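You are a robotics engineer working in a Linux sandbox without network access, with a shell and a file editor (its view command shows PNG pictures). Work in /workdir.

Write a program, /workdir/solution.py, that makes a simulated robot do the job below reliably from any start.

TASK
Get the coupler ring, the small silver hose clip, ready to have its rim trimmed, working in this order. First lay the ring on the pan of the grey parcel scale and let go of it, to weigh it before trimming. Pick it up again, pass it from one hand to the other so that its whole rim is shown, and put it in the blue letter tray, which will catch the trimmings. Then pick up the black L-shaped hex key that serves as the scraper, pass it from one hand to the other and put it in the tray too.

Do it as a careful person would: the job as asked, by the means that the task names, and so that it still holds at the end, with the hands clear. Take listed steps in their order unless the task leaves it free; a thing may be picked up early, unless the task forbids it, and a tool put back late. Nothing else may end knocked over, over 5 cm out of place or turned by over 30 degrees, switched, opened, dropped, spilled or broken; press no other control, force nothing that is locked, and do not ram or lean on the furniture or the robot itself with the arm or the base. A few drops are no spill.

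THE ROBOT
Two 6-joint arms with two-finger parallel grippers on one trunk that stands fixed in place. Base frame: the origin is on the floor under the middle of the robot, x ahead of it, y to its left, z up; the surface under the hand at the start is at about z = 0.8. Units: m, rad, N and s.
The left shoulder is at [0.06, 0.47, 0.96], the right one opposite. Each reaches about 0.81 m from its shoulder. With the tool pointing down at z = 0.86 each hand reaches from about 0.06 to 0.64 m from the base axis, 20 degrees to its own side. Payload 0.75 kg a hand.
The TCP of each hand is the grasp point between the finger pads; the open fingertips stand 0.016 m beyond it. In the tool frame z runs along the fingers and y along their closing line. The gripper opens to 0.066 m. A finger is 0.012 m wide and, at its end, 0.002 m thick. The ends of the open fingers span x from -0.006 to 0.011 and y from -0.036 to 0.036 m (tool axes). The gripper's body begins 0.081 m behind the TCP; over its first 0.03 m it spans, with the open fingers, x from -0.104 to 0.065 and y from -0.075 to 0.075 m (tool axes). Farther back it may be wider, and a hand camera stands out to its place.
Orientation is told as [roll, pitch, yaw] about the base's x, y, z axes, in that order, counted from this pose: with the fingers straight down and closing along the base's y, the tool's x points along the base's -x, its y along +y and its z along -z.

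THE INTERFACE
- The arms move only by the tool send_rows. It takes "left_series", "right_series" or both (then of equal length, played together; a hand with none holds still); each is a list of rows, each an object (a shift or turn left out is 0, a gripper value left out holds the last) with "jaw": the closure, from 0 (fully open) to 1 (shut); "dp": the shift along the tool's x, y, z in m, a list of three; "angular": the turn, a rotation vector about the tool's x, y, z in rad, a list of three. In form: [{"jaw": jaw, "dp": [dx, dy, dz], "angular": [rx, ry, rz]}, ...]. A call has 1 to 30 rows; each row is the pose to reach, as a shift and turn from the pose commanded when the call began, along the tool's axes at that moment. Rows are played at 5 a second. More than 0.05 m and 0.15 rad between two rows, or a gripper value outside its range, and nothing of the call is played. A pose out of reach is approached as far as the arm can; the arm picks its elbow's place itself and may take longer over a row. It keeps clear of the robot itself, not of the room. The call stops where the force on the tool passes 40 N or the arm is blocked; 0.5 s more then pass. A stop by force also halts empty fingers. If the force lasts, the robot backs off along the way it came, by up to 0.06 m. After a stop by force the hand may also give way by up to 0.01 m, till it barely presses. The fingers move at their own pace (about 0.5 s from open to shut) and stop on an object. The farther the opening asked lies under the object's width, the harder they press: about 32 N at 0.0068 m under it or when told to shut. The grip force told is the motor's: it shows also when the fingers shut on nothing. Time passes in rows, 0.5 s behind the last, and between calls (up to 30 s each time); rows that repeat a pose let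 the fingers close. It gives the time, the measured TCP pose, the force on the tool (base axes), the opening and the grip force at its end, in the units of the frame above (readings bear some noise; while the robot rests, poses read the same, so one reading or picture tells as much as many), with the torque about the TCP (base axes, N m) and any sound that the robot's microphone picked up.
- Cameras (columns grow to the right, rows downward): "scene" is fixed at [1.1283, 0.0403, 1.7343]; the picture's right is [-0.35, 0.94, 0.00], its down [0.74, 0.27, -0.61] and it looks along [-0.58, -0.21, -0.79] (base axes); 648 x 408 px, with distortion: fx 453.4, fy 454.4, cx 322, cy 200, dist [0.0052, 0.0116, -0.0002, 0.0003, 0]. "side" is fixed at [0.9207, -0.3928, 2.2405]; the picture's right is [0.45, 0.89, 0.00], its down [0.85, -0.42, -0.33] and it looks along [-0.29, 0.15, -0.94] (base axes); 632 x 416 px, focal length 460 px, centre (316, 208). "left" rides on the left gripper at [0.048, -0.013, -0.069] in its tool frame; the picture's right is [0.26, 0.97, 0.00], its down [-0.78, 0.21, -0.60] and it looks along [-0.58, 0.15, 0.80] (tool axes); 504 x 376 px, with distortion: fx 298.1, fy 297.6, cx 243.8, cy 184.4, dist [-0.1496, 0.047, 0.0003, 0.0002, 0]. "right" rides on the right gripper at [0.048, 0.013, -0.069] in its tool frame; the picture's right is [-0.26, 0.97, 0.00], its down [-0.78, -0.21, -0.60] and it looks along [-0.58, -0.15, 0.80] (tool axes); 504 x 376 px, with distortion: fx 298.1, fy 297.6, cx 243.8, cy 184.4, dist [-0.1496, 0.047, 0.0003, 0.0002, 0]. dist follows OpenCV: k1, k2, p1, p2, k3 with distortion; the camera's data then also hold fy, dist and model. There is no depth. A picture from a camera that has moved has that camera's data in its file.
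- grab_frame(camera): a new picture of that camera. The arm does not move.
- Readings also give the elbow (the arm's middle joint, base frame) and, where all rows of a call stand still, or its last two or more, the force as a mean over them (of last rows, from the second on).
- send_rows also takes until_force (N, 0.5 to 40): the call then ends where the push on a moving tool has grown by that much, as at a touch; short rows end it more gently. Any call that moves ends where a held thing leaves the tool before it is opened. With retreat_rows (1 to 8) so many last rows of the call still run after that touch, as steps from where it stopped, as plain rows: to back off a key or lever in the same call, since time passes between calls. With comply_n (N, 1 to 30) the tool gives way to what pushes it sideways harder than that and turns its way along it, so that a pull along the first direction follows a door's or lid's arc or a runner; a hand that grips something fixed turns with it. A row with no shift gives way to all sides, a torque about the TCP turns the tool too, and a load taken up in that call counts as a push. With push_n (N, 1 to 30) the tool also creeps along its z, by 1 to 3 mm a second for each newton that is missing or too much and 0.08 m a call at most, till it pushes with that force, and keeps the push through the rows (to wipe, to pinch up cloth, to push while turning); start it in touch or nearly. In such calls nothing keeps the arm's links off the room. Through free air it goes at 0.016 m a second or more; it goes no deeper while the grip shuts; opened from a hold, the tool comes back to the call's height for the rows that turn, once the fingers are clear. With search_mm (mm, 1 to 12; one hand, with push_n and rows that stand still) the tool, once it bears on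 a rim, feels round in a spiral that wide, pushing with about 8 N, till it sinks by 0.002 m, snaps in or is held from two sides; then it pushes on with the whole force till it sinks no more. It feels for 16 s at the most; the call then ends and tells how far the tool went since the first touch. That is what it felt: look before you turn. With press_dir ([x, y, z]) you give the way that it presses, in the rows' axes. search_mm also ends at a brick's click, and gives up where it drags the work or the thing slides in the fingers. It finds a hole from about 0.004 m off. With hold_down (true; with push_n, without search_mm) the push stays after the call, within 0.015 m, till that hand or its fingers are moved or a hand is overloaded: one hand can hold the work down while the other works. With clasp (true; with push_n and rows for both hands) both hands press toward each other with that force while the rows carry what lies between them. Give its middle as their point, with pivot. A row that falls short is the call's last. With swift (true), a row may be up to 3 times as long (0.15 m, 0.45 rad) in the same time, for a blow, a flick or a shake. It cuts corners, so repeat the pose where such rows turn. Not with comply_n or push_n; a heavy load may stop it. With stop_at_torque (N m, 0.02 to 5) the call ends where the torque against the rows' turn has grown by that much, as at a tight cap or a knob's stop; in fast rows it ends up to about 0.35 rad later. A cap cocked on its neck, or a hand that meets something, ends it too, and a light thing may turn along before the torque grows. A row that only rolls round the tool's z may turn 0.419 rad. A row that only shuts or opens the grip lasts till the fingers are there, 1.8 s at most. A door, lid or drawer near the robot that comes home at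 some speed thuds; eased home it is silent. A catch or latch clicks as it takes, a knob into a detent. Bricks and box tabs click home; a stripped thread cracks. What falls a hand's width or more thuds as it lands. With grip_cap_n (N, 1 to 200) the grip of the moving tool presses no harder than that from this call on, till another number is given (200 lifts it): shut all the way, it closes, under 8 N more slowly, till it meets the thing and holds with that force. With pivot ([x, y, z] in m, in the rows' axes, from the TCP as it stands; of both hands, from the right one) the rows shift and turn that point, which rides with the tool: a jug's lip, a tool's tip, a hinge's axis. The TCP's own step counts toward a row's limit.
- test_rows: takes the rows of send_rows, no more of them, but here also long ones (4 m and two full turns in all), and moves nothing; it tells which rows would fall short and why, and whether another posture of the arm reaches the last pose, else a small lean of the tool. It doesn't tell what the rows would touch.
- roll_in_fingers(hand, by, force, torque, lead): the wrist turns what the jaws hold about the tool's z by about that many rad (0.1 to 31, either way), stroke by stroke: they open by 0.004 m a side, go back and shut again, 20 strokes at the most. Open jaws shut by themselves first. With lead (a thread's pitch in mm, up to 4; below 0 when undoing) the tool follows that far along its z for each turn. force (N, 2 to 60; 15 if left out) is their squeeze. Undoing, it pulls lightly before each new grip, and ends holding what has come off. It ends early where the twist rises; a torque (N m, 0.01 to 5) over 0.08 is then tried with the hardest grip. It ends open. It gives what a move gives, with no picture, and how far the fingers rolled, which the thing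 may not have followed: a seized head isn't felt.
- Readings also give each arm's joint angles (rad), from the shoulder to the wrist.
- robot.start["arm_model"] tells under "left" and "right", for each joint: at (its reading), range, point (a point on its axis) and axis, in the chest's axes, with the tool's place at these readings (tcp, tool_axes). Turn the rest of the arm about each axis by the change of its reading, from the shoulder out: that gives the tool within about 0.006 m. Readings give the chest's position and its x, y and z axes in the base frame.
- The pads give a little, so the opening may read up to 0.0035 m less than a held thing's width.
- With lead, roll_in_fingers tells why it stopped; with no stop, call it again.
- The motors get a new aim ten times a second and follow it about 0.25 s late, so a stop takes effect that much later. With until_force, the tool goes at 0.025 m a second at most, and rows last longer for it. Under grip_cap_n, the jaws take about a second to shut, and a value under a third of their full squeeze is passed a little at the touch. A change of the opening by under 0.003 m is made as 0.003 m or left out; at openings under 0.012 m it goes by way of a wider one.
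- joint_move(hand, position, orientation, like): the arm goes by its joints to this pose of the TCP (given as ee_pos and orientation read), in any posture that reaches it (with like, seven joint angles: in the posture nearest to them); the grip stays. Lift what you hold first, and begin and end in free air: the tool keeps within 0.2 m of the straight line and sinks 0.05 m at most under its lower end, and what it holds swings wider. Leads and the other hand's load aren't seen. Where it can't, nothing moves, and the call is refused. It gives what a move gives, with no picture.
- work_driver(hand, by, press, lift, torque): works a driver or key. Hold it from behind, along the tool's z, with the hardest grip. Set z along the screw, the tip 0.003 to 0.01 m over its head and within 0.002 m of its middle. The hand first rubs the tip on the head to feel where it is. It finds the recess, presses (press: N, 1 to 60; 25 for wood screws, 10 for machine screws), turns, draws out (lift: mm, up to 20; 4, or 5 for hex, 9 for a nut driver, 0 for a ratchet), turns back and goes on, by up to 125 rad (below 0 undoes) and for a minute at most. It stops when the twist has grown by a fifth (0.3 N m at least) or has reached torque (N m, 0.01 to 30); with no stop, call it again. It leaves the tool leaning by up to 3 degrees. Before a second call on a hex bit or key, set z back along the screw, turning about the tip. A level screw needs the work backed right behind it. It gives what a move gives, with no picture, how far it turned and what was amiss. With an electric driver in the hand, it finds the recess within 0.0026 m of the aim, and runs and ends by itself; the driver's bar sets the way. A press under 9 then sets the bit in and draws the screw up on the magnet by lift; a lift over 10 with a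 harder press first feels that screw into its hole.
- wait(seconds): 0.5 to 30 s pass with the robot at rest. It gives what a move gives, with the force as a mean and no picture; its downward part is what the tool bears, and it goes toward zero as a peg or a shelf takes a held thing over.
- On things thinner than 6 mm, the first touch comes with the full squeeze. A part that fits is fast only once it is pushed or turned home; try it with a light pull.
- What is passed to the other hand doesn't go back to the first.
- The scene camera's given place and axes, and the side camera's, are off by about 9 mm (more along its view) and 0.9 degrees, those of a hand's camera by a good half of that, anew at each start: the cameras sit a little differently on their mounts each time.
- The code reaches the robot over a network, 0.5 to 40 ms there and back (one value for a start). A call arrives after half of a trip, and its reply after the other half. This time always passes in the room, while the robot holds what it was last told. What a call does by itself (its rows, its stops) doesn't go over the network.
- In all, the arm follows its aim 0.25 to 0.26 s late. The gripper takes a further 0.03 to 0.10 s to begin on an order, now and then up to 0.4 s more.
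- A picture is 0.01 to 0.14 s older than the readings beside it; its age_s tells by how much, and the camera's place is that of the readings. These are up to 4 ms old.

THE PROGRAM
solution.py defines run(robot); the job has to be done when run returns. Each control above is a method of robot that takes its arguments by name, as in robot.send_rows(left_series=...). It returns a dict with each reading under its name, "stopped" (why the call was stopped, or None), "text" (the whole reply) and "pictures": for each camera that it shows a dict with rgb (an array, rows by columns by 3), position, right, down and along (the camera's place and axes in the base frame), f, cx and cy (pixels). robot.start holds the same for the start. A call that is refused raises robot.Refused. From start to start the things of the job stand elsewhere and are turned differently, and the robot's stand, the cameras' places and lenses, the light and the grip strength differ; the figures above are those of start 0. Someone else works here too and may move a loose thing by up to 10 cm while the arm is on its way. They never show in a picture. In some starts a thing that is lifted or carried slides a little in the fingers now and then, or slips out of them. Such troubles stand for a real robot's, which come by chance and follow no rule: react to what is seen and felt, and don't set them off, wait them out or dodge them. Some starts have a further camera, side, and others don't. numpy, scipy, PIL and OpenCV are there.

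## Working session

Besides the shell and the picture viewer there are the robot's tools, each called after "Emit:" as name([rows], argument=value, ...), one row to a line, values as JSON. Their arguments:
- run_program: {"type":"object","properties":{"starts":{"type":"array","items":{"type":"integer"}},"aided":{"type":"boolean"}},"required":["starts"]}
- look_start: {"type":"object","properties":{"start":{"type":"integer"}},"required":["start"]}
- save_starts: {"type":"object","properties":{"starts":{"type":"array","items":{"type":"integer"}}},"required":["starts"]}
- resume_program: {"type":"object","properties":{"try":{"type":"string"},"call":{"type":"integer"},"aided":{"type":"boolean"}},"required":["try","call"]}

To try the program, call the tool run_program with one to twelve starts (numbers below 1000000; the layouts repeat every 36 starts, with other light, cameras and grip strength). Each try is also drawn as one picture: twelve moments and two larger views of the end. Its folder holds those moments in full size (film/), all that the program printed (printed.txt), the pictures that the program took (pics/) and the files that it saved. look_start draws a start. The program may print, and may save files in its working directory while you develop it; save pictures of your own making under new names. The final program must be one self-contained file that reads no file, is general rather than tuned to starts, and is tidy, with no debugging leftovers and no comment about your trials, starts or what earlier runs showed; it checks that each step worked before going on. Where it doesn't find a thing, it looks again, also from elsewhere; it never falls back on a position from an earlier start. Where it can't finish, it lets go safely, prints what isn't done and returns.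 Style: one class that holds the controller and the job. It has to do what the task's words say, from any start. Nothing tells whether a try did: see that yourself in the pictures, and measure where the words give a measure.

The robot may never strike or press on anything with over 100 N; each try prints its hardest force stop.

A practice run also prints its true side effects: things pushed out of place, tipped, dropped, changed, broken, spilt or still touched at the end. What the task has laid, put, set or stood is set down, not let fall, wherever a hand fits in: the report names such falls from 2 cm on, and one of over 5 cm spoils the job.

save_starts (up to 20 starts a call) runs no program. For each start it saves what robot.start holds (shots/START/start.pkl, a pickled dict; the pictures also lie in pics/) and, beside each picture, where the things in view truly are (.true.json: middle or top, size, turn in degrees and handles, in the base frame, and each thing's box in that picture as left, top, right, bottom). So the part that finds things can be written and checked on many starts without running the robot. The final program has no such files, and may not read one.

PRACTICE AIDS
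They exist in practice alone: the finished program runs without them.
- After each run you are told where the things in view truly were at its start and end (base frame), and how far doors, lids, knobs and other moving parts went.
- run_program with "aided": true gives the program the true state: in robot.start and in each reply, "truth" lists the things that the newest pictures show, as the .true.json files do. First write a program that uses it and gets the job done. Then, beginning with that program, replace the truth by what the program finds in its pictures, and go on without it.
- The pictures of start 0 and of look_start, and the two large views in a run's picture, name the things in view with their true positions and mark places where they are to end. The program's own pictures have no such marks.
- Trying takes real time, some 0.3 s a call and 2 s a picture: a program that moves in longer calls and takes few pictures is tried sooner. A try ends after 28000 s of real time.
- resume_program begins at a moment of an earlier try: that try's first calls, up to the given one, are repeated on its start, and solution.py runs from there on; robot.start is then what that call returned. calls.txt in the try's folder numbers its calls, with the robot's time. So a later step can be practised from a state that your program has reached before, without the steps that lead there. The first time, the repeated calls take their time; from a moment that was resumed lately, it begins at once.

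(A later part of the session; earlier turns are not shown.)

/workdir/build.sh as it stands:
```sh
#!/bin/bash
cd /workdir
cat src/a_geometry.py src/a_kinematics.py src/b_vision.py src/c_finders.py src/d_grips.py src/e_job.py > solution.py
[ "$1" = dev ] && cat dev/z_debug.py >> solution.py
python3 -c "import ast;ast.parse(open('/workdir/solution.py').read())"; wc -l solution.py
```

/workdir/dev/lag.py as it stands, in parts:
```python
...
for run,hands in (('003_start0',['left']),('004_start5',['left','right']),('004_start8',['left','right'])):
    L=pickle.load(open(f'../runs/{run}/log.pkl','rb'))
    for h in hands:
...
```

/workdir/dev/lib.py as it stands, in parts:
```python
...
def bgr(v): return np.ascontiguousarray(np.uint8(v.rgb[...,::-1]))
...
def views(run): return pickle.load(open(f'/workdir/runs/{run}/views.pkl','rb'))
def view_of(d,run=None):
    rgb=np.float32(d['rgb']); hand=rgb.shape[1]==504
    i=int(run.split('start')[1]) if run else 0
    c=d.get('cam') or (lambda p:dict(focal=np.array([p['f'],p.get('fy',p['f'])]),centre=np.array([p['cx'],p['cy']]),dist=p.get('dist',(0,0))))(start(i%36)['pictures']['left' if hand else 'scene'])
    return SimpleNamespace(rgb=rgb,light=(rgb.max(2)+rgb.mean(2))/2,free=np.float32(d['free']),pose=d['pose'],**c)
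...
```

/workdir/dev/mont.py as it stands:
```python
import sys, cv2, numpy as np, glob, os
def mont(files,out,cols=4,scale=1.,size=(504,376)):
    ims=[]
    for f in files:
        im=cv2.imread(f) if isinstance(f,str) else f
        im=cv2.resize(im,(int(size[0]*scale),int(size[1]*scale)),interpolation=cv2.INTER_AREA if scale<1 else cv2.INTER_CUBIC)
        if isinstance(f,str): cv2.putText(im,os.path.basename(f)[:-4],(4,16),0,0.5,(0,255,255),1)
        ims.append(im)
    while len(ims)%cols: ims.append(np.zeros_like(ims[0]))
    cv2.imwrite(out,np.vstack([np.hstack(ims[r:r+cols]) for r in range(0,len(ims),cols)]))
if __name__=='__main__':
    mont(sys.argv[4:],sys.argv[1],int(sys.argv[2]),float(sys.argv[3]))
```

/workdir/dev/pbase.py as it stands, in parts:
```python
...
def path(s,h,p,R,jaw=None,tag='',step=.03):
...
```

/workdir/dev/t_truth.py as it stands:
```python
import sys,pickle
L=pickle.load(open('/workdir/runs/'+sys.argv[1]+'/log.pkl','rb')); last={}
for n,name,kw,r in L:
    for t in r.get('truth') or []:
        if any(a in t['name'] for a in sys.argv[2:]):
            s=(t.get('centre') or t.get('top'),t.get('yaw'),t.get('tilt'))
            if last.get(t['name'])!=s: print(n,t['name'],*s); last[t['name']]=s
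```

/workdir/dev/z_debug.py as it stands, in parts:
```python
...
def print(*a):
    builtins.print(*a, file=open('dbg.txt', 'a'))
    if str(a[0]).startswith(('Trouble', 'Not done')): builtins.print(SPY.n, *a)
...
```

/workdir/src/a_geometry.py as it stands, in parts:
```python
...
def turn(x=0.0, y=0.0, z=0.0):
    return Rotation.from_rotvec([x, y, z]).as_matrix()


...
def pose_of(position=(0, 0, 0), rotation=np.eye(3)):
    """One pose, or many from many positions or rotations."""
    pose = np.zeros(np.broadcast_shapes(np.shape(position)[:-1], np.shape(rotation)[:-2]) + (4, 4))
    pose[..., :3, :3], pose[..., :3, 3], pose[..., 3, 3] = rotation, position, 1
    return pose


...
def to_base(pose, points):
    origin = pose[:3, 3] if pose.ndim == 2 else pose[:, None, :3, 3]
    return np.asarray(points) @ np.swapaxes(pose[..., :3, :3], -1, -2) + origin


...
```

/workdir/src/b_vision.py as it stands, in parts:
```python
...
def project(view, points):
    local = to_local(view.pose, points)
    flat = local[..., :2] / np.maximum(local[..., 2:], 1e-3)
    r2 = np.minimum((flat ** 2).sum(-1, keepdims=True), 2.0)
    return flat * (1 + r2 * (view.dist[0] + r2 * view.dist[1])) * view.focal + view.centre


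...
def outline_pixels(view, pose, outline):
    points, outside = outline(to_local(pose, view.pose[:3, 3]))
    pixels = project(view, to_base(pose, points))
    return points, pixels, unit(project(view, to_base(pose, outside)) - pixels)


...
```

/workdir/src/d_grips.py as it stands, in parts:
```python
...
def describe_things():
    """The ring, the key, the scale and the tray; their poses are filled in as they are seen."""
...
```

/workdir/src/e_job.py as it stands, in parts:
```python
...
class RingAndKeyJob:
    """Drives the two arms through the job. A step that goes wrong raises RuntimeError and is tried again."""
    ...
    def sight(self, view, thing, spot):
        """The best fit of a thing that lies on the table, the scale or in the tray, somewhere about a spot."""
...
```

```bash
cd /workdir && awk '/hand_over.*key/{f=1} f' runs/010_start0/dbg.txt | cut -c1-150 | head -62; echo; awk '/hand_over.*key/{f=1} f' runs/010_start6/dbg.txt | cut -c1-150 | head -56
```

```text
[193] t313 hand_over left key
  [201] watch key sup 0.78 shown 0.90 moved [19.8 -4.7  9. ] rot [2. 0. 2.] hturn 2
  [204] watch key sup 0.64 shown 1.00 moved [ -2.1 -14.2  -5.1] rot [1. 1. 1.] hturn 1
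  [206] watch key sup 0.92 shown 0.76 moved [ 1.6  5.8 11.3] rot [ 3. -0. -1.] hturn -1
  [208] watch key sup 0.77 shown 0.91 moved [-4.7 -2.4  0.3] rot [ 0. -0. -0.] hturn -0
  [211] watch key sup 0.78 shown 0.88 moved [ 0.9 -0.4 -0.8] rot [-0.  0.  0.] hturn 0
  [212] grasp w 0.0042 in hand [55.9 -1.  -2.3]
[216] t351 put right key tray
  place cost 15.2 tilt -20 at [ 0.615 -0.14   0.833]
  [225] touched, off goal mm [-4.7 -0.1 -7.7] tilt 20
[227] t366 find key right
  [231] sight key q 0.17 sup 0.66 shown 1.00 at [ 0.596 -0.12   0.806] off [-8. 12. -0.]
  [237] sight key q 0.14 sup 0.61 shown 1.00 at [ 0.874 -0.305  0.803] off [171.  50.   0.]
  [239] sight key q 0.04 sup 0.44 shown 1.00 at [ 0.659 -0.205  0.803] off [86. 32.  1.]
  [241] sight key q 0.12 sup 0.53 shown 1.00 at [ 0.621 -0.113  0.802] off [22. 37. -0.]
  [243] sight key q 0.28 sup 0.75 shown 0.83 at [ 0.604 -0.096  0.8  ] off [ 54. 104.  -0.]
  [245] sight key q 0.26 sup 0.84 shown 0.65 at [ 0.865 -0.335  0.804] off [ 165. -135.    4.]
  [247] sight key q 0.07 sup 0.62 shown 0.50 at [ 0.65  -0.159  0.804] off [ 100. -159.    4.]
  [249] sight key q 0.15 sup 0.42 shown 1.00 at [ 0.867 -0.052  0.802] off [167. -52.   2.]
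  [251] sight key q 0.10 sup 0.64 shown 0.91 at [ 0.574 -0.21   0.82 ] off [174. -10.  20.]
  [253] sight key q 0.00 sup 0.69 shown 0.70 at [ 0.54  -0.098  0.801] off [140. -98.   1.]
  [255] sight key q 0.03 sup 0.68 shown 0.64 at [ 0.723 -0.283  0.803] off [173. 117.   3.]
  [257] sight key q 0.08 sup 0.63 shown 1.00 at [ 0.87  -0.303  0.804] off [170.  97.   4.]
  [259] sight key q 0.37 sup 0.71 shown 0.83 at [ 0.367 -0.338  0.803] off [-33.  62.   3.]
  [262] sight key q 0.00 sup 0.59 shown 0.42 at [0.655 0.02  0.802] off [ 105. -180.    2.]
  [264] sight key q 0.00 sup 0.30 shown 0.23 at [0.742 0.4   0.801] off [ 42. 200.   1.]
  [267] sight key q 0.00 sup 0.45 shown 0.86 at [ 0.154 -0.09   0.803] off [-96. 110.   3.]
  [269] sight key q 0.38 sup 0.63 shown 0.95 at [ 0.319 -0.182  0.803] off [  69. -182.    3.]
  [272] sight key q 0.00 sup 0.00 shown 0.00 at [0.557 0.274 0.803] off [157.  74.   3.]
  [275] sight key q 0.34 sup 0.69 shown 1.00 at [ 0.297 -0.337  0.804] off [47. 63.  4.]
  [278] sight key q 0.02 sup 0.41 shown 0.92 at [0.22  0.348 0.802] off [-30. 148.   2.]
  [280] sight key q 0.04 sup 0.52 shown 0.88 at [0.491 0.597 0.799] off [-59. 197.  -1.]
  [282] sight key q 0.05 sup 0.68 shown 0.30 at [0.541 0.596 0.804] off [-159.  196.    4.]
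  [284] sight key q 0.05 sup 0.56 shown 0.36 at [0.497 0.581 0.802] off [ 97. 181.   2.]
  [286] sight key q 0.06 sup 0.45 shown 1.00 at [0.341 0.591 0.803] off [ 91. 191.   3.]
  [286] box tray sup 0.86 shown 0.17 at [ 0.668 -0.187  0.8  ] tilt 0.0
Trouble in passing the key and putting it in the tray: the key hasn't come to lie in its place at the tray
[286] t516 recover 
[286] t516 find key
  [289] sight key q 0.02 sup 0.37 shown 0.40 at [ 0.521 -0.208  0.803] off [201. -26.   0.]
  [295] sight key q 0.15 sup 0.63 shown 1.00 at [ 0.873 -0.306  0.803] off [170.  49.   0.]
  [297] sight key q 0.05 sup 0.78 shown 0.11 at [ 0.614 -0.084  0.803] off [ 41. 153.   0.]
  [299] sight key q 0.14 sup 0.58 shown 1.00 at [ 0.623 -0.109  0.802] off [25. 40. -0.]
  [301] sight key q 0.00 sup 0.39 shown 0.85 at [ 0.169 -0.118  0.803] off [-81.  82.   3.]
  [303] sight key q 0.09 sup 0.63 shown 0.92 at [ 0.574 -0.211  0.819] off [174. -11.  19.]
  [305] sight key q 0.26 sup 0.51 shown 0.90 at [ 0.258 -0.181  0.803] off [   8. -181.    3.]
  [307] sight key q 0.01 sup 0.68 shown 0.07 at [ 0.599 -0.194  0.803] off [ 199. -194.    3.]
  [309] sight key q 0.32 sup 0.65 shown 1.00 at [ 0.298 -0.337  0.805] off [48. 63.  5.]
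  [311] sight key q 0.19 sup 0.64 shown 1.00 at [ 0.625 -0.098  0.8  ] off [ 75. 102.  -0.]
  [313] sight key q 0.38 sup 0.74 shown 0.77 at [ 0.386 -0.324  0.804] off [-14.  76.   4.]
  [315] sight key q 0.08 sup 0.68 shown 0.23 at [ 0.64  -0.149  0.802] off [  90. -149.    2.]
  [317] sight key q 0.02 sup 0.67 shown 0.63 at [ 0.725 -0.285  0.803] off [175. 115.   3.]
  [319] sight key q 0.20 sup 0.85 shown 0.70 at [ 0.826 -0.322  0.805] off [ 126. -122.    5.]
  [322] sight key q 0.02 sup 0.40 shown 0.90 at [0.22  0.347 0.802] off [-30. 147.   2.]
  [324] sight key q 0.00 sup 0.00 shown 0.00 at [0.37  0.027 0.802] off [ -30. -173.    2.]
  [326] sight key q 0.01 sup 0.72 shown 0.66 at [ 0.632 -0.041  0.804] off [-68. -41.   4.]
  [329] sight key q 0.11 sup 0.63 shown 1.00 at [ 0.867 -0.316  0.805] off [167.  84.   5.]
  [332] sight key q 0.00 sup 0.54 shown 0.43 at [0.655 0.023 0.804] off [ 105. -177.    4.]
  [334] sight key q 0.00 sup 0.00 shown 0.00 at [0.682 0.012 0.802] off [ -18. -188.    2.]
  [336] sight key q 0.06 sup 0.58 shown 0.41 at [0.412 0.568 0.802] off [162. 168.   2.]
  [338] sight key q 0.04 sup 0.48 shown 0.41 at [0.496 0.578 0.803] off [ 96. 178.   3.]
  [340] sight key q 0.05 sup 0.55 shown 0.87 at [0.492 0.596 0.8  ] off [-58. 196.   0.]

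[128] t203 hand_over right key
  [134] watch key sup 0.59 shown 0.88 moved [-13.3 -10.   22.7] rot [ 0. -0. -0.] hturn -0
  [136] watch key sup 0.53 shown 1.00 moved [-0.9  0.3 -4.3] rot [ 0. 16. -1.] hturn -1
  [138] watch key sup 0.57 shown 0.85 moved [ 6.  -3.2 -1.3] rot [ 0. -0.  5.] hturn 5
  [140] watch key sup 0.43 shown 0.93 moved [ 0.6 -0.7 -1.1] rot [-1. -0.  1.] hturn 1
Trouble in passing the key and putting it in the tray: the left hand doesn't see the key in the other hand
[140] t226 recover 
[142] t230 hand_over right key
  [149] watch key sup 0.59 shown 0.95 moved [-12.9 -12.8  13. ] rot [-0. -0.  0.] hturn 0
  [152] watch key sup 0.53 shown 0.99 moved [ 4.  -3.4  5.6] rot [-0.  7.  0.] hturn 0
  [154] watch key sup 0.55 shown 0.89 moved [-1.2 -2.   2. ] rot [-0. -0.  2.] hturn 2
  [156] watch key sup 0.48 shown 0.92 moved [ 1.5 -0.2  0.2] rot [-0.  0. -0.] hturn -0
Trouble in passing the key and putting it in the tray: the left hand shut to 0.0096 m, so not on the key
[157] t259 recover 
[160] t263 hand_over right key
  [168] watch key sup 0.58 shown 0.95 moved [-13.2 -12.1  12.8] rot [-0. -0.  1.] hturn 1
  [171] watch key sup 0.58 shown 1.00 moved [ 2.  -1.6 -4.8] rot [ 0. 17. -1.] hturn -1
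  [173] watch key sup 0.60 shown 0.88 moved [ 3.1 -1.8 -1.7] rot [-0. -0.  5.] hturn 5
  [175] watch key sup 0.54 shown 0.92 moved [-1.  -0.6 -1.1] rot [ 1. -0.  2.] hturn 2
  [176] grasp w 0.0041 in hand [55.1  3.  -3. ]
[180] t298 put left key tray
  place cost 11.7 tilt -20 at [0.59  0.112 0.833]
  [197] touched, off goal mm [  0.6   0.2 -17.3] tilt 20
[199] t318 find key left
  [203] sight key q 0.31 sup 0.65 shown 1.00 at [0.594 0.145 0.805] off [-5. 35. -1.]
  [209] sight key q 0.38 sup 0.70 shown 1.00 at [0.594 0.146 0.806] off [11. 11.  3.]
  [211] sight key q 0.00 sup 0.49 shown 0.40 at [ 0.214 -0.139  0.802] off [-76. -58.  -0.]
  [214] sight key q 0.25 sup 0.65 shown 1.00 at [ 0.362 -0.102  0.802] off [-4. -8. -0.]
  [217] sight key q 0.32 sup 0.62 shown 1.00 at [0.59  0.144 0.806] off [ 40. -56.   6.]
  [219] sight key q 0.11 sup 0.54 shown 0.74 at [0.599 0.156 0.802] off [ 49. 156.   2.]
  [221] sight key q 0.45 sup 0.80 shown 0.93 at [0.558 0.087 0.795] off [-142. -113.   -5.]
  [223] sight key q 0.27 sup 0.65 shown 1.00 at [0.582 0.138 0.804] off [-118.  138.    4.]
  [225] sight key q 0.60 sup 0.84 shown 0.65 at [0.302 0.114 0.805] off [-98. -86.   5.]
  [225] box tray sup 0.91 shown 0.41 at [0.742 0.136 0.796] tilt 2.2
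Trouble in passing the key and putting it in the tray: the key hasn't come to lie in its place at the tray
[225] t391 recover 
[225] t391 find key
  [227] sight key q 0.26 sup 0.60 shown 1.00 at [0.287 0.107 0.807] off [-15.  -8.   2.]
  [233] sight key q 0.36 sup 0.68 shown 1.00 at [0.592 0.147 0.808] off [ 9. 13.  6.]
  [235] sight key q 0.00 sup 0.50 shown 0.40 at [ 0.214 -0.139  0.803] off [-75. -58.   0.]
  [238] sight key q 0.26 sup 0.66 shown 1.00 at [ 0.361 -0.102  0.803] off [-6. -8.  1.]
  [241] sight key q 0.23 sup 0.38 shown 1.00 at [0.341 0.081 0.803] off [  91. -119.    3.]
  [243] sight key q 0.22 sup 0.78 shown 0.63 at [ 0.188 -0.174  0.818] off [ -62. -174.   18.]
  [245] sight key q 0.57 sup 0.79 shown 0.67 at [0.305 0.115 0.806] off [-95. -85.   6.]
[245] t455 pick_up left key
  [248] look_closer key sup 0.56 shown 1.00 moved [-11.3 -11.   -7.4] rot [ 0. -0. -2.] hturn -2
  [250] look_closer key sup 0.43 shown 1.00 moved [-13.8  -4.1   1.1] rot [ 0.  0. -1.] hturn -1
Trouble in passing the key and putting it in the tray: the key is no longer where it was
[250] t465 recover 
[251] t467 find key
  [254] sight key q 0.27 sup 0.62 shown 1.00 at [0.289 0.106 0.807] off [-4.  3. 12.]
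  [260] sight key q 0.38 sup 0.70 shown 1.00 at [0.594 0.146 0.806] off [11. 11.  3.]
  [262] sight key q 0.00 sup 0.51 shown 0.42 at [ 0.214 -0.139  0.802] off [-76. -58.  -0.]
  [265] sight key q 0.25 sup 0.66 shown 1.00 at [ 0.361 -0.103  0.806] off [-5. -9.  3.]
  [268] sight key q 0.25 sup 0.40 shown 0.99 at [0.343 0.08  0.803] off [  93. -120.    3.]
  [270] sight key q 0.21 sup 0.81 shown 0.61 at [ 0.188 -0.177  0.818] off [ -62. -177.   18.]
```

```bash
cd /workdir && python3 dev/mont.py v/a.png 4 0.9 runs/010_start0/ov_{231,241,259,269}.jpg runs/010_start6/ov_{203,209,225,221,134,136,140,175}.jpg
```

```text
(no output)
```

View /workdir/v/a.png

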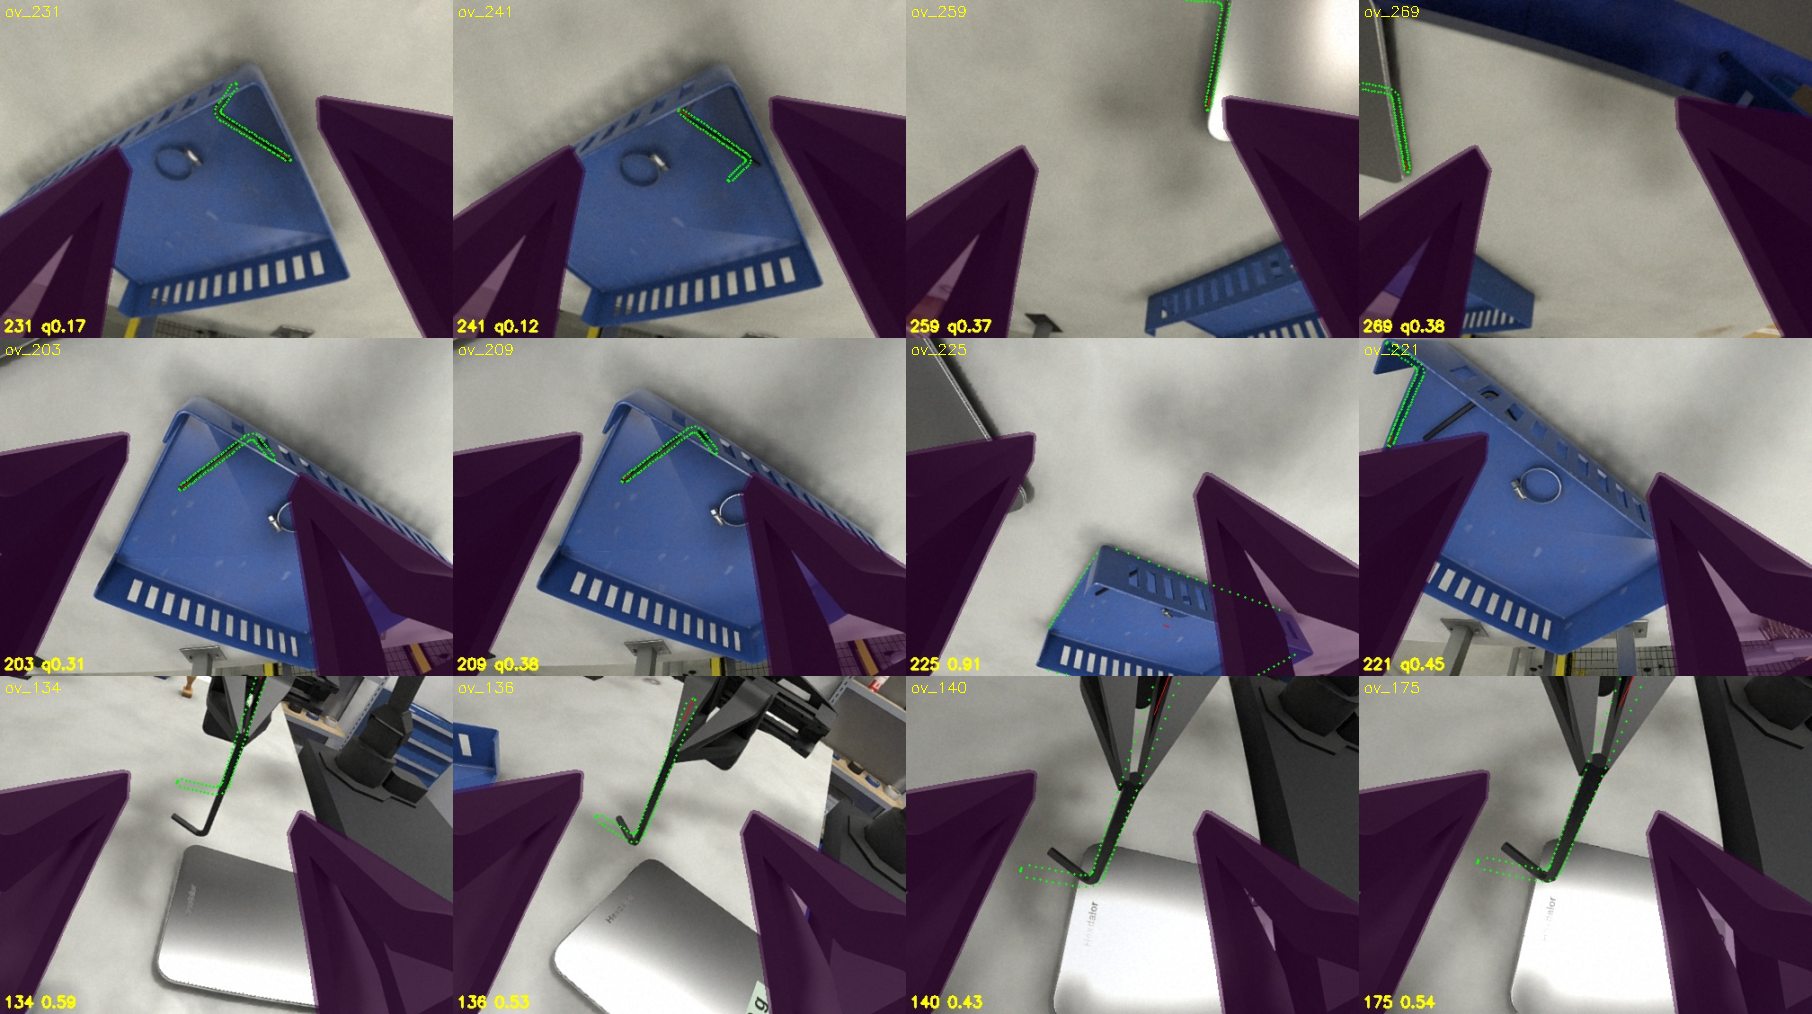

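```bash
cd /workdir && python3 dev/t_truth.py 010_start6 key | awk '$1>110 && $1<200' | cut -c1-70 | sed -n '1,9p;$p'; grep -A9 "pick_up right key" runs/010_start6/dbg.txt | head -9 | cut -c1-140; echo; python3 dev/t_truth.py 010_start4 key | awk '$1<270' | cut -c1-70 | tail -12; awk '/pick_up.*key/{f=1} f' runs/010_start4/dbg.txt | cut -c1-150 | head -56 | grep -v "sight key q 0.[01]"
```

```text
127 hex key [0.373, 0.16, 0.81] 76.0 26
128 hex key [0.369, 0.153, 0.92] 77.0 26
129 hex key [0.42, 0.059, 0.934] 12.0 90
130 hex key [0.439, -0.008, 0.952] 84.0 91
131 hex key [0.439, -0.009, 0.953] 83.0 91
132 hex key [0.439, -0.009, 0.953] 82.0 91
135 hex key [0.44, -0.009, 0.954] 80.0 92
137 hex key [0.44, -0.009, 0.954] 79.0 92
139 hex key [0.44, -0.01, 0.954] 79.0 92
198 hex key [0.6, 0.135, 0.806] 113.0 180
[109] t176 pick_up right key
  [113] look_closer key sup 0.79 shown 1.00 moved [ -3.7 -16.3  -9.9] rot [-0.  1. -0.] hturn -0
  [115] look_closer key sup 0.85 shown 1.00 moved [-1.7 -9.8 -5.2] rot [ 1. -1.  3.] hturn 3
  [118] look_closer key sup 0.85 shown 0.77 moved [ 1.5  0.2 -4.2] rot [ 0. -0. -0.] hturn -0
  [126] touched, off goal mm [0.2 0.6 0.8] tilt 21
  [127] grasp w 0.0039 in hand [19.5 -0.5 10. ]
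[128] t203 hand_over right key
  [134] watch key sup 0.59 shown 0.88 moved [-13.3 -10.   22.7] rot [ 0. -0. -0.] hturn -0
  [136] watch key sup 0.53 shown 1.00 moved [-0.9  0.3 -4.3] rot [ 0. 16. -1.] hturn -1

256 hex key [0.208, -0.015, 0.788] 106.0 93
257 hex key [0.206, -0.016, 0.788] 106.0 86
260 hex key [0.208, -0.015, 0.788] 106.0 94
261 hex key [0.207, -0.016, 0.788] 106.0 86
262 hex key [0.208, -0.015, 0.788] 106.0 92
263 hex key [0.207, -0.015, 0.788] 106.0 91
264 hex key [0.207, -0.016, 0.788] 106.0 87
265 hex key [0.208, -0.015, 0.788] 106.0 94
266 hex key [0.208, -0.015, 0.788] 106.0 91
267 hex key [0.207, -0.016, 0.788] 106.0 86
268 hex key [0.207, -0.016, 0.788] 106.0 90
269 hex key [0.208, -0.015, 0.788] 106.0 94
[169] t271 pick_up left key
  [172] look_closer key sup 0.92 shown 1.00 moved [-5.5 -6.5 -6.4] rot [ 0.  1. -2.] hturn -2
  [174] look_closer key sup 0.90 shown 1.00 moved [-0.6  1.1 -0. ] rot [-0.  1.  0.] hturn 0
  [177] look_closer key sup 0.89 shown 1.00 moved [0.9 0.  1.1] rot [-0.  2.  0.] hturn 0
  [183] touched, off goal mm [ 1.3 -0.7  0.5] tilt 0
  [184] grasp w 0.0046 in hand [20.5  0.  13.6]
   !! call 185 send_rows stopped in row 9 (left hand): the held thing left the tool; the commanded pose is now the measured one |  []
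Trouble in passing the key and putting it in the tray: the key slipped out of the left hand
[187] t299 recover 
[188] t300 find key
  [191] sight key q 0.20 sup 0.74 shown 0.30 at [ 0.217 -0.062  0.804] off [-75. -99.   2.]
  [202] sight key q 0.33 sup 0.53 shown 1.00 at [ 0.287 -0.165  0.804] off [  37. -165.    4.]
  [212] sight key q 0.35 sup 0.79 shown 0.62 at [ 0.203 -0.008  0.818] off [-47. 192.  18.]
  [232] sight key q 0.28 sup 0.79 shown 0.75 at [ 0.206 -0.539  0.798] off [ -44. -139.   -2.]
  [240] sight key q 0.49 sup 0.81 shown 0.75 at [ 0.367 -0.335  0.803] off [-33.  65.   3.]
[250] t470 survey right tray
    box now [ 0.708 -0.108]
[250] t470 pick_up right key
  [253] look_closer key sup 0.56 shown 1.00 moved [ 2.1  2.  10.1] rot [-0.  0.  0.] hturn 0
  [255] look_closer key sup 0.54 shown 1.00 moved [-9.2  0.4  3.9] rot [-0.  0. -0.] hturn -0
  [258] look_closer key sup 0.53 shown 0.76 moved [-1.3 -0.2 -0.7] rot [-0. -0. -0.] hturn -0
  [265] touched, off goal mm [1.8 0.7 1.3] tilt 7
Trouble in passing the key and putting it in the tray: the right hand shut to 0.0000 m, so not on the key
[266] t492 recover 
[268] t496 find key
  [283] sight key q 0.52 sup 0.84 shown 0.72 at [ 0.364 -0.335  0.803] off [-36.  65.   3.]
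  [285] sight key q 0.28 sup 0.65 shown 1.00 at [ 0.38  -0.339  0.805] off [130.  61.   5.]
  [289] sight key q 0.40 sup 0.87 shown 0.57 at [ 0.203 -0.008  0.819] off [-47. 192.  19.]
```

```bash
cd /workdir && python3 dev/t_truth.py 010_start4 key | awk '$1<194' | cut -c1-70; python3 dev/mont.py v/a.png 3 1 runs/010_start4/ov_{177,191,212,240,258,289}.jpg
```

```text
1 hex key [0.289, 0.039, 0.802] -5.0 0
184 hex key [0.289, 0.038, 0.803] -6.0 0
185 hex key [0.203, -0.017, 0.789] 105.0 69
186 hex key [0.206, -0.016, 0.788] 106.0 85
188 hex key [0.207, -0.016, 0.788] 106.0 90
189 hex key [0.207, -0.016, 0.788] 106.0 91
190 hex key [0.207, -0.016, 0.788] 106.0 92
191 hex key [0.208, -0.015, 0.788] 106.0 94
192 hex key [0.207, -0.016, 0.788] 106.0 91
193 hex key [0.207, -0.016, 0.788] 106.0 90
```

View /workdir/v/a.png

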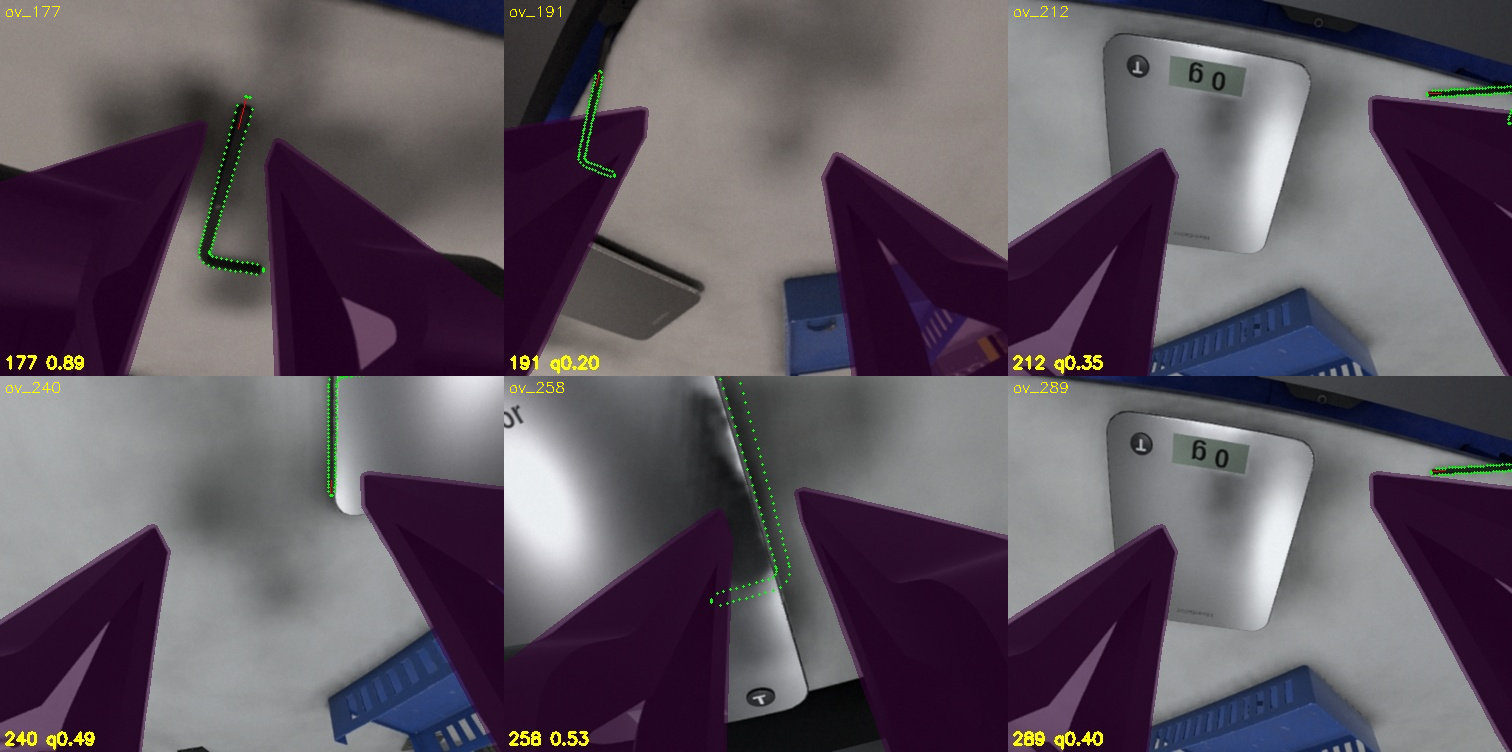

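```bash
cd /workdir && cat > solution.py <<'E'
import numpy as np
def run(robot):
    r = robot.start
    def show(r):
        k = [t for t in r.get('truth', []) if t['name'] == 'hex key']
        print(round(r['clock'], 1), np.round(r['left_ee_pos'], 4), r['left_gripper_width'], r['left_grasp_force'], r.get('stopped'), k and (k[0]['centre'], k[0]['yaw'], k[0]['tilt']))
    show(r)
    for i in range(12):
        r = robot.send_rows(left_series=[dict(dp=[0, 0, -0.012])]); show(r)
E
sed -n '183,187p' runs/010_start4/calls.txt | cut -c1-200
```

```text
183 291.6 s send_rows
184 292.6 s send_rows
185 295.4 s send_rows
186 296.2 s joint_move
187 298.7 s wait
```

Emit:
resume_program(try="010_start4", call=184, aided=true)

```text
start 4: the program ran to its end; ended at 302 s after 12 calls; force stops 0; side effects: none; picture: runs/011_start4/film.png
truly, at the start (base frame, m): hose clip middle [0.337, 0.156, 0.806], turned -116.0 degrees; parcel scale pan top [0.343, -0.259, 0.818], turned -90.0 degrees; rack letter tray top [0.71, -0.125, 0.804], turned 47.0 degrees; hex key middle [0.289, 0.039, 0.802], turned -5.0 degrees; parcel scale middle [0.325, -0.259, 0.809], turned -90.0 degrees; parcel scale tare button middle [0.239, -0.314, 0.819], slid to -0.0 (shut 0.0, open 0.002)
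truly, at the end (base frame, m): hose clip middle [0.634, -0.142, 0.809], turned -77.0 degrees; parcel scale pan top [0.343, -0.259, 0.818], turned -90.0 degrees; rack letter tray top [0.712, -0.127, 0.804], turned 47.0 degrees; hex key middle [0.198, -0.041, 0.802], turned 86.0 degrees; parcel scale tare button middle [0.239, -0.314, 0.819], slid to -0.0 (shut 0.0, open 0.002); parcel scale middle [0.325, -0.259, 0.809], turned -90.0 degrees
truly, parts that move: parcel scale tare button slides from 0 (shut) to 2 (open) mm: -0 at the start, -0 to -0 on the way, -0 at the end; station stop button slides from 0 (shut) to 4 (open) mm: -0 at the start, -0 to -0 on the way, -0 at the end; station emergency stop slides from 0 (shut) to 7 (open) mm: 0 at the start, 0 to 0 on the way, 0 at the end; station start button slides from 0 (shut) to 4 (open) mm: -0 at the start, -0 to -0 on the way, -0 at the end; direction switch turns from 0 (shut) to 90 (open) degrees: 0 at the start, 0 to 0 on the way, 0 at the end
292.6 [0.2573 0.0303 0.818 ] 0.0046 27.5 None ([0.289, 0.038, 0.803], -6.0, 0)
293.3 [0.2551 0.0345 0.8182] 0.0046 26.9 None ([0.287, 0.043, 0.803], -6.0, 1)
294.0 [0.2542 0.0367 0.8234] 0.0046 26.9 None ([0.286, 0.045, 0.808], -6.0, 1)
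294.8 [0.2545 0.0358 0.8341] 0.0046 27.2 None ([0.287, 0.045, 0.819], -6.0, 1)
295.5 [0.2545 0.0358 0.8459] 0.0046 27.2 None ([0.287, 0.045, 0.83], -6.0, 1)
296.2 [0.2543 0.0362 0.8598] 0.0046 26.8 None ([0.287, 0.045, 0.844], -5.0, 1)
297.0 [0.2546 0.0352 0.8721] 0.0046 26.5 None ([0.288, 0.044, 0.857], -5.0, 1)
297.7 [0.2548 0.0351 0.8833] 0.0046 26.7 None ([0.288, 0.044, 0.868], -5.0, 1)
298.4 [0.2546 0.0345 0.8964] 0.0046 27.0 None ([0.288, 0.044, 0.881], -5.0, 1)
299.2 [0.2549 0.0338 0.9092] 0.0058 0.1 None ([0.272, 0.044, 0.85], -1.0, 56)
300.3 [0.2553 0.0322 0.9161] 0.0 21.4 stopped in row 1 (left hand): the held thing left the tool; the commanded pose is now the measured one ([0.198, -0.041, 0.802], 86.0, 0)
301.1 [0.2542 0.0347 0.9188] 0.0 21.3 None ([0.198, -0.041, 0.802], 86.0, 0)
301.8 [0.2546 0.0343 0.9264] 0.0 21.0 None ([0.198, -0.041, 0.802], 86.0, 0)
```

```bash
cd /workdir && ./build.sh dev && nproc && cat > dev/t_sight.py <<'E'
# usage: t_sight.py key|ring [runs...]  -- quality of true and false sightings in recorded search views
from lib import *
from multiprocessing import Pool
cv2.setNumThreads(1)
what=sys.argv[1]; name={'key':'hex key','ring':'hose clip'}[what]
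runs=sys.argv[2:] or [os.path.basename(os.path.dirname(p)) for p in sorted(glob.glob('runs/*/views.pkl'))]
def job(a):
    run,d,T,S=a
    v=view_of(d,run); J=RingAndKeyJob.__new__(RingAndKeyJob); J.ring,J.key,J.scale,J.tray=describe_things(); J.scale.pose=S; J.tray.pose=pose_of([5,5,.8])
    th=getattr(J,what); fit=J.sight(v,th,d['spot']); m=to_base(fit.pose,th.middle)
    px=project(v,np.array(T)); vis=0<px[0]<504 and 0<px[1]<376 and np.abs(T-d['spot'])[:2].max()<.2 and v.free[int(px[1]),int(px[0])]>0
    return run,d['n'],np.linalg.norm((m-T)[:2])<.04,vis,fit.quality,fit.support,fit.shown,m,T,fit.pose
A=[]
for run in runs:
    L=pickle.load(open(f'runs/{run}/log.pkl','rb')); tr={}; last=None; S=None; seen=set()
    for n,_,_,r in L:
        for t in r.get('truth') or []:
            if t['name']==name: last=t['centre']
            if t['name']=='parcel scale': S=pose_of([*t['centre'][:2],.8],turn(z=np.radians(t['yaw']+90)))
        tr[n]=last
    for d in views(run):
        if d['kind']=='sight' and d['what']==what and tr.get(d['n']) and S is not None:
            k=(tuple(np.round(d['pose'][:3,3]/.03)),tuple(np.round(np.array(tr[d['n']])/.02)))
            if k not in seen: seen.add(k); A.append((run,d,np.array(tr[d['n']]),S))
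R=Pool(os.cpu_count()).map(job,A); pickle.dump((R,A),open('/tmp/sight.pkl','wb'))
f=lambda r:'%s:%d %.2f/%.2f/%.2f'%(r[0].replace('start',''),r[1],r[4],r[5],r[6])
print(len(R),'views')
print('TRUE ',[f(r) for r in sorted((r for r in R if r[2]),key=lambda r:r[4])][:22])
print('true quantiles',np.percentile([r[4] for r in R if r[2]],[10,25,50,75]).round(2))
print('FALSE',[f(r) for r in sorted((r for r in R if not r[2]),key=lambda r:-r[4])][:12])
print('MISSED',[f(r) for r in R if r[3] and not r[2]])
E
time python3 dev/t_sight.py key
```

```text
1414 solution.py
2
149 views
TRUE  ['010_4:207 0.05/0.38/0.51', '010_4:312 0.09/0.60/0.52', '010_6:219 0.11/0.54/0.74', '010_0:241 0.12/0.53/1.00', '010_0:299 0.14/0.58/1.00', '010_0:231 0.17/0.66/1.00', '010_6:223 0.27/0.65/1.00', '010_0:243 0.28/0.75/0.83', '010_6:203 0.31/0.65/1.00', '010_6:217 0.32/0.62/1.00', '010_4:212 0.35/0.79/0.62', '010_2:158 0.38/0.76/1.00', '010_2:164 0.39/0.77/1.00', '010_4:742 0.44/0.85/0.76', '010_7:187 0.47/0.77/1.00', '010_7:181 0.50/0.77/1.00', '010_2:171 0.57/0.87/1.00', '010_7:177 0.59/0.87/1.00', '007_6:158 0.61/0.80/1.00', '007_9:265 0.61/0.87/1.00', '010_3:163 0.64/0.87/1.00', '009_9:103 0.67/0.86/1.00']
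true quantiles [0.14 0.37 0.67 0.79]
FALSE ['010_6:225 0.60/0.84/0.65', '010_4:358 0.53/0.86/0.70', '007_1:109 0.52/0.90/0.58', '010_4:240 0.49/0.81/0.75', '010_2:167 0.46/0.80/0.76', '010_6:221 0.45/0.80/0.93', '010_4:432 0.44/0.71/0.83', '010_4:300 0.43/0.74/0.61', '010_0:313 0.38/0.74/0.77', '010_6:336 0.38/0.68/1.00', '010_0:269 0.38/0.63/0.95', '010_0:444 0.37/0.73/0.79']
MISSED ['007_1:109 0.52/0.90/0.58', '010_0:245 0.26/0.84/0.65', '010_0:249 0.15/0.42/1.00', '010_0:251 0.10/0.64/0.91', '010_0:253 0.00/0.69/0.70', '010_4:191 0.20/0.74/0.30', '010_4:202 0.33/0.53/1.00', '010_4:300 0.43/0.74/0.61', '010_6:221 0.45/0.80/0.93', '010_6:225 0.60/0.84/0.65', '010_6:307 0.19/0.75/0.53', '010_6:336 0.38/0.68/1.00']
real	3m4.615s
user	5m52.076s
sys	0m1.300s
```

```bash
cd /workdir && cat > dev/t_show.py <<'E'
from lib import *
R,A=pickle.load(open('/tmp/sight.pkl','rb')); what=sys.argv[1]; ims=[]
th=dict(zip(('ring','key'),describe_things()))[what]
for s in sys.argv[2:]:
    i=[k for k,r in enumerate(R) if '%s:%d'%(r[0].replace('start',''),r[1])==s][0]
    v=view_of(A[i][1],A[i][0]); im=bgr(v)
    for p in outline_pixels(v,R[i][9],th.outline)[1][::3]:
        if np.abs(p).max()<3000: im[max(int(p[1]),0):int(p[1])+1,max(int(p[0]),0):int(p[0])+1]=(0,255,0)
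    cv2.circle(im,tuple(np.int32(np.clip(project(v,R[i][8]),-2000,2000))),3,(0,0,255),1)
    cv2.putText(im,'%s %.2f'%(s,R[i][4]),(4,368),0,.6,(0,255,255),2); ims.append(im)
while len(ims)%4: ims.append(ims[0]*0)
cv2.imwrite('v/a.png',np.vstack([np.hstack(ims[i:i+4]) for i in range(0,len(ims),4)]))
E
python3 dev/t_show.py key 010_2:158 010_2:164 010_7:187 007_1:109 010_4:207 010_4:202 010_4:742 010_6:336
```

```text
(no output)
```

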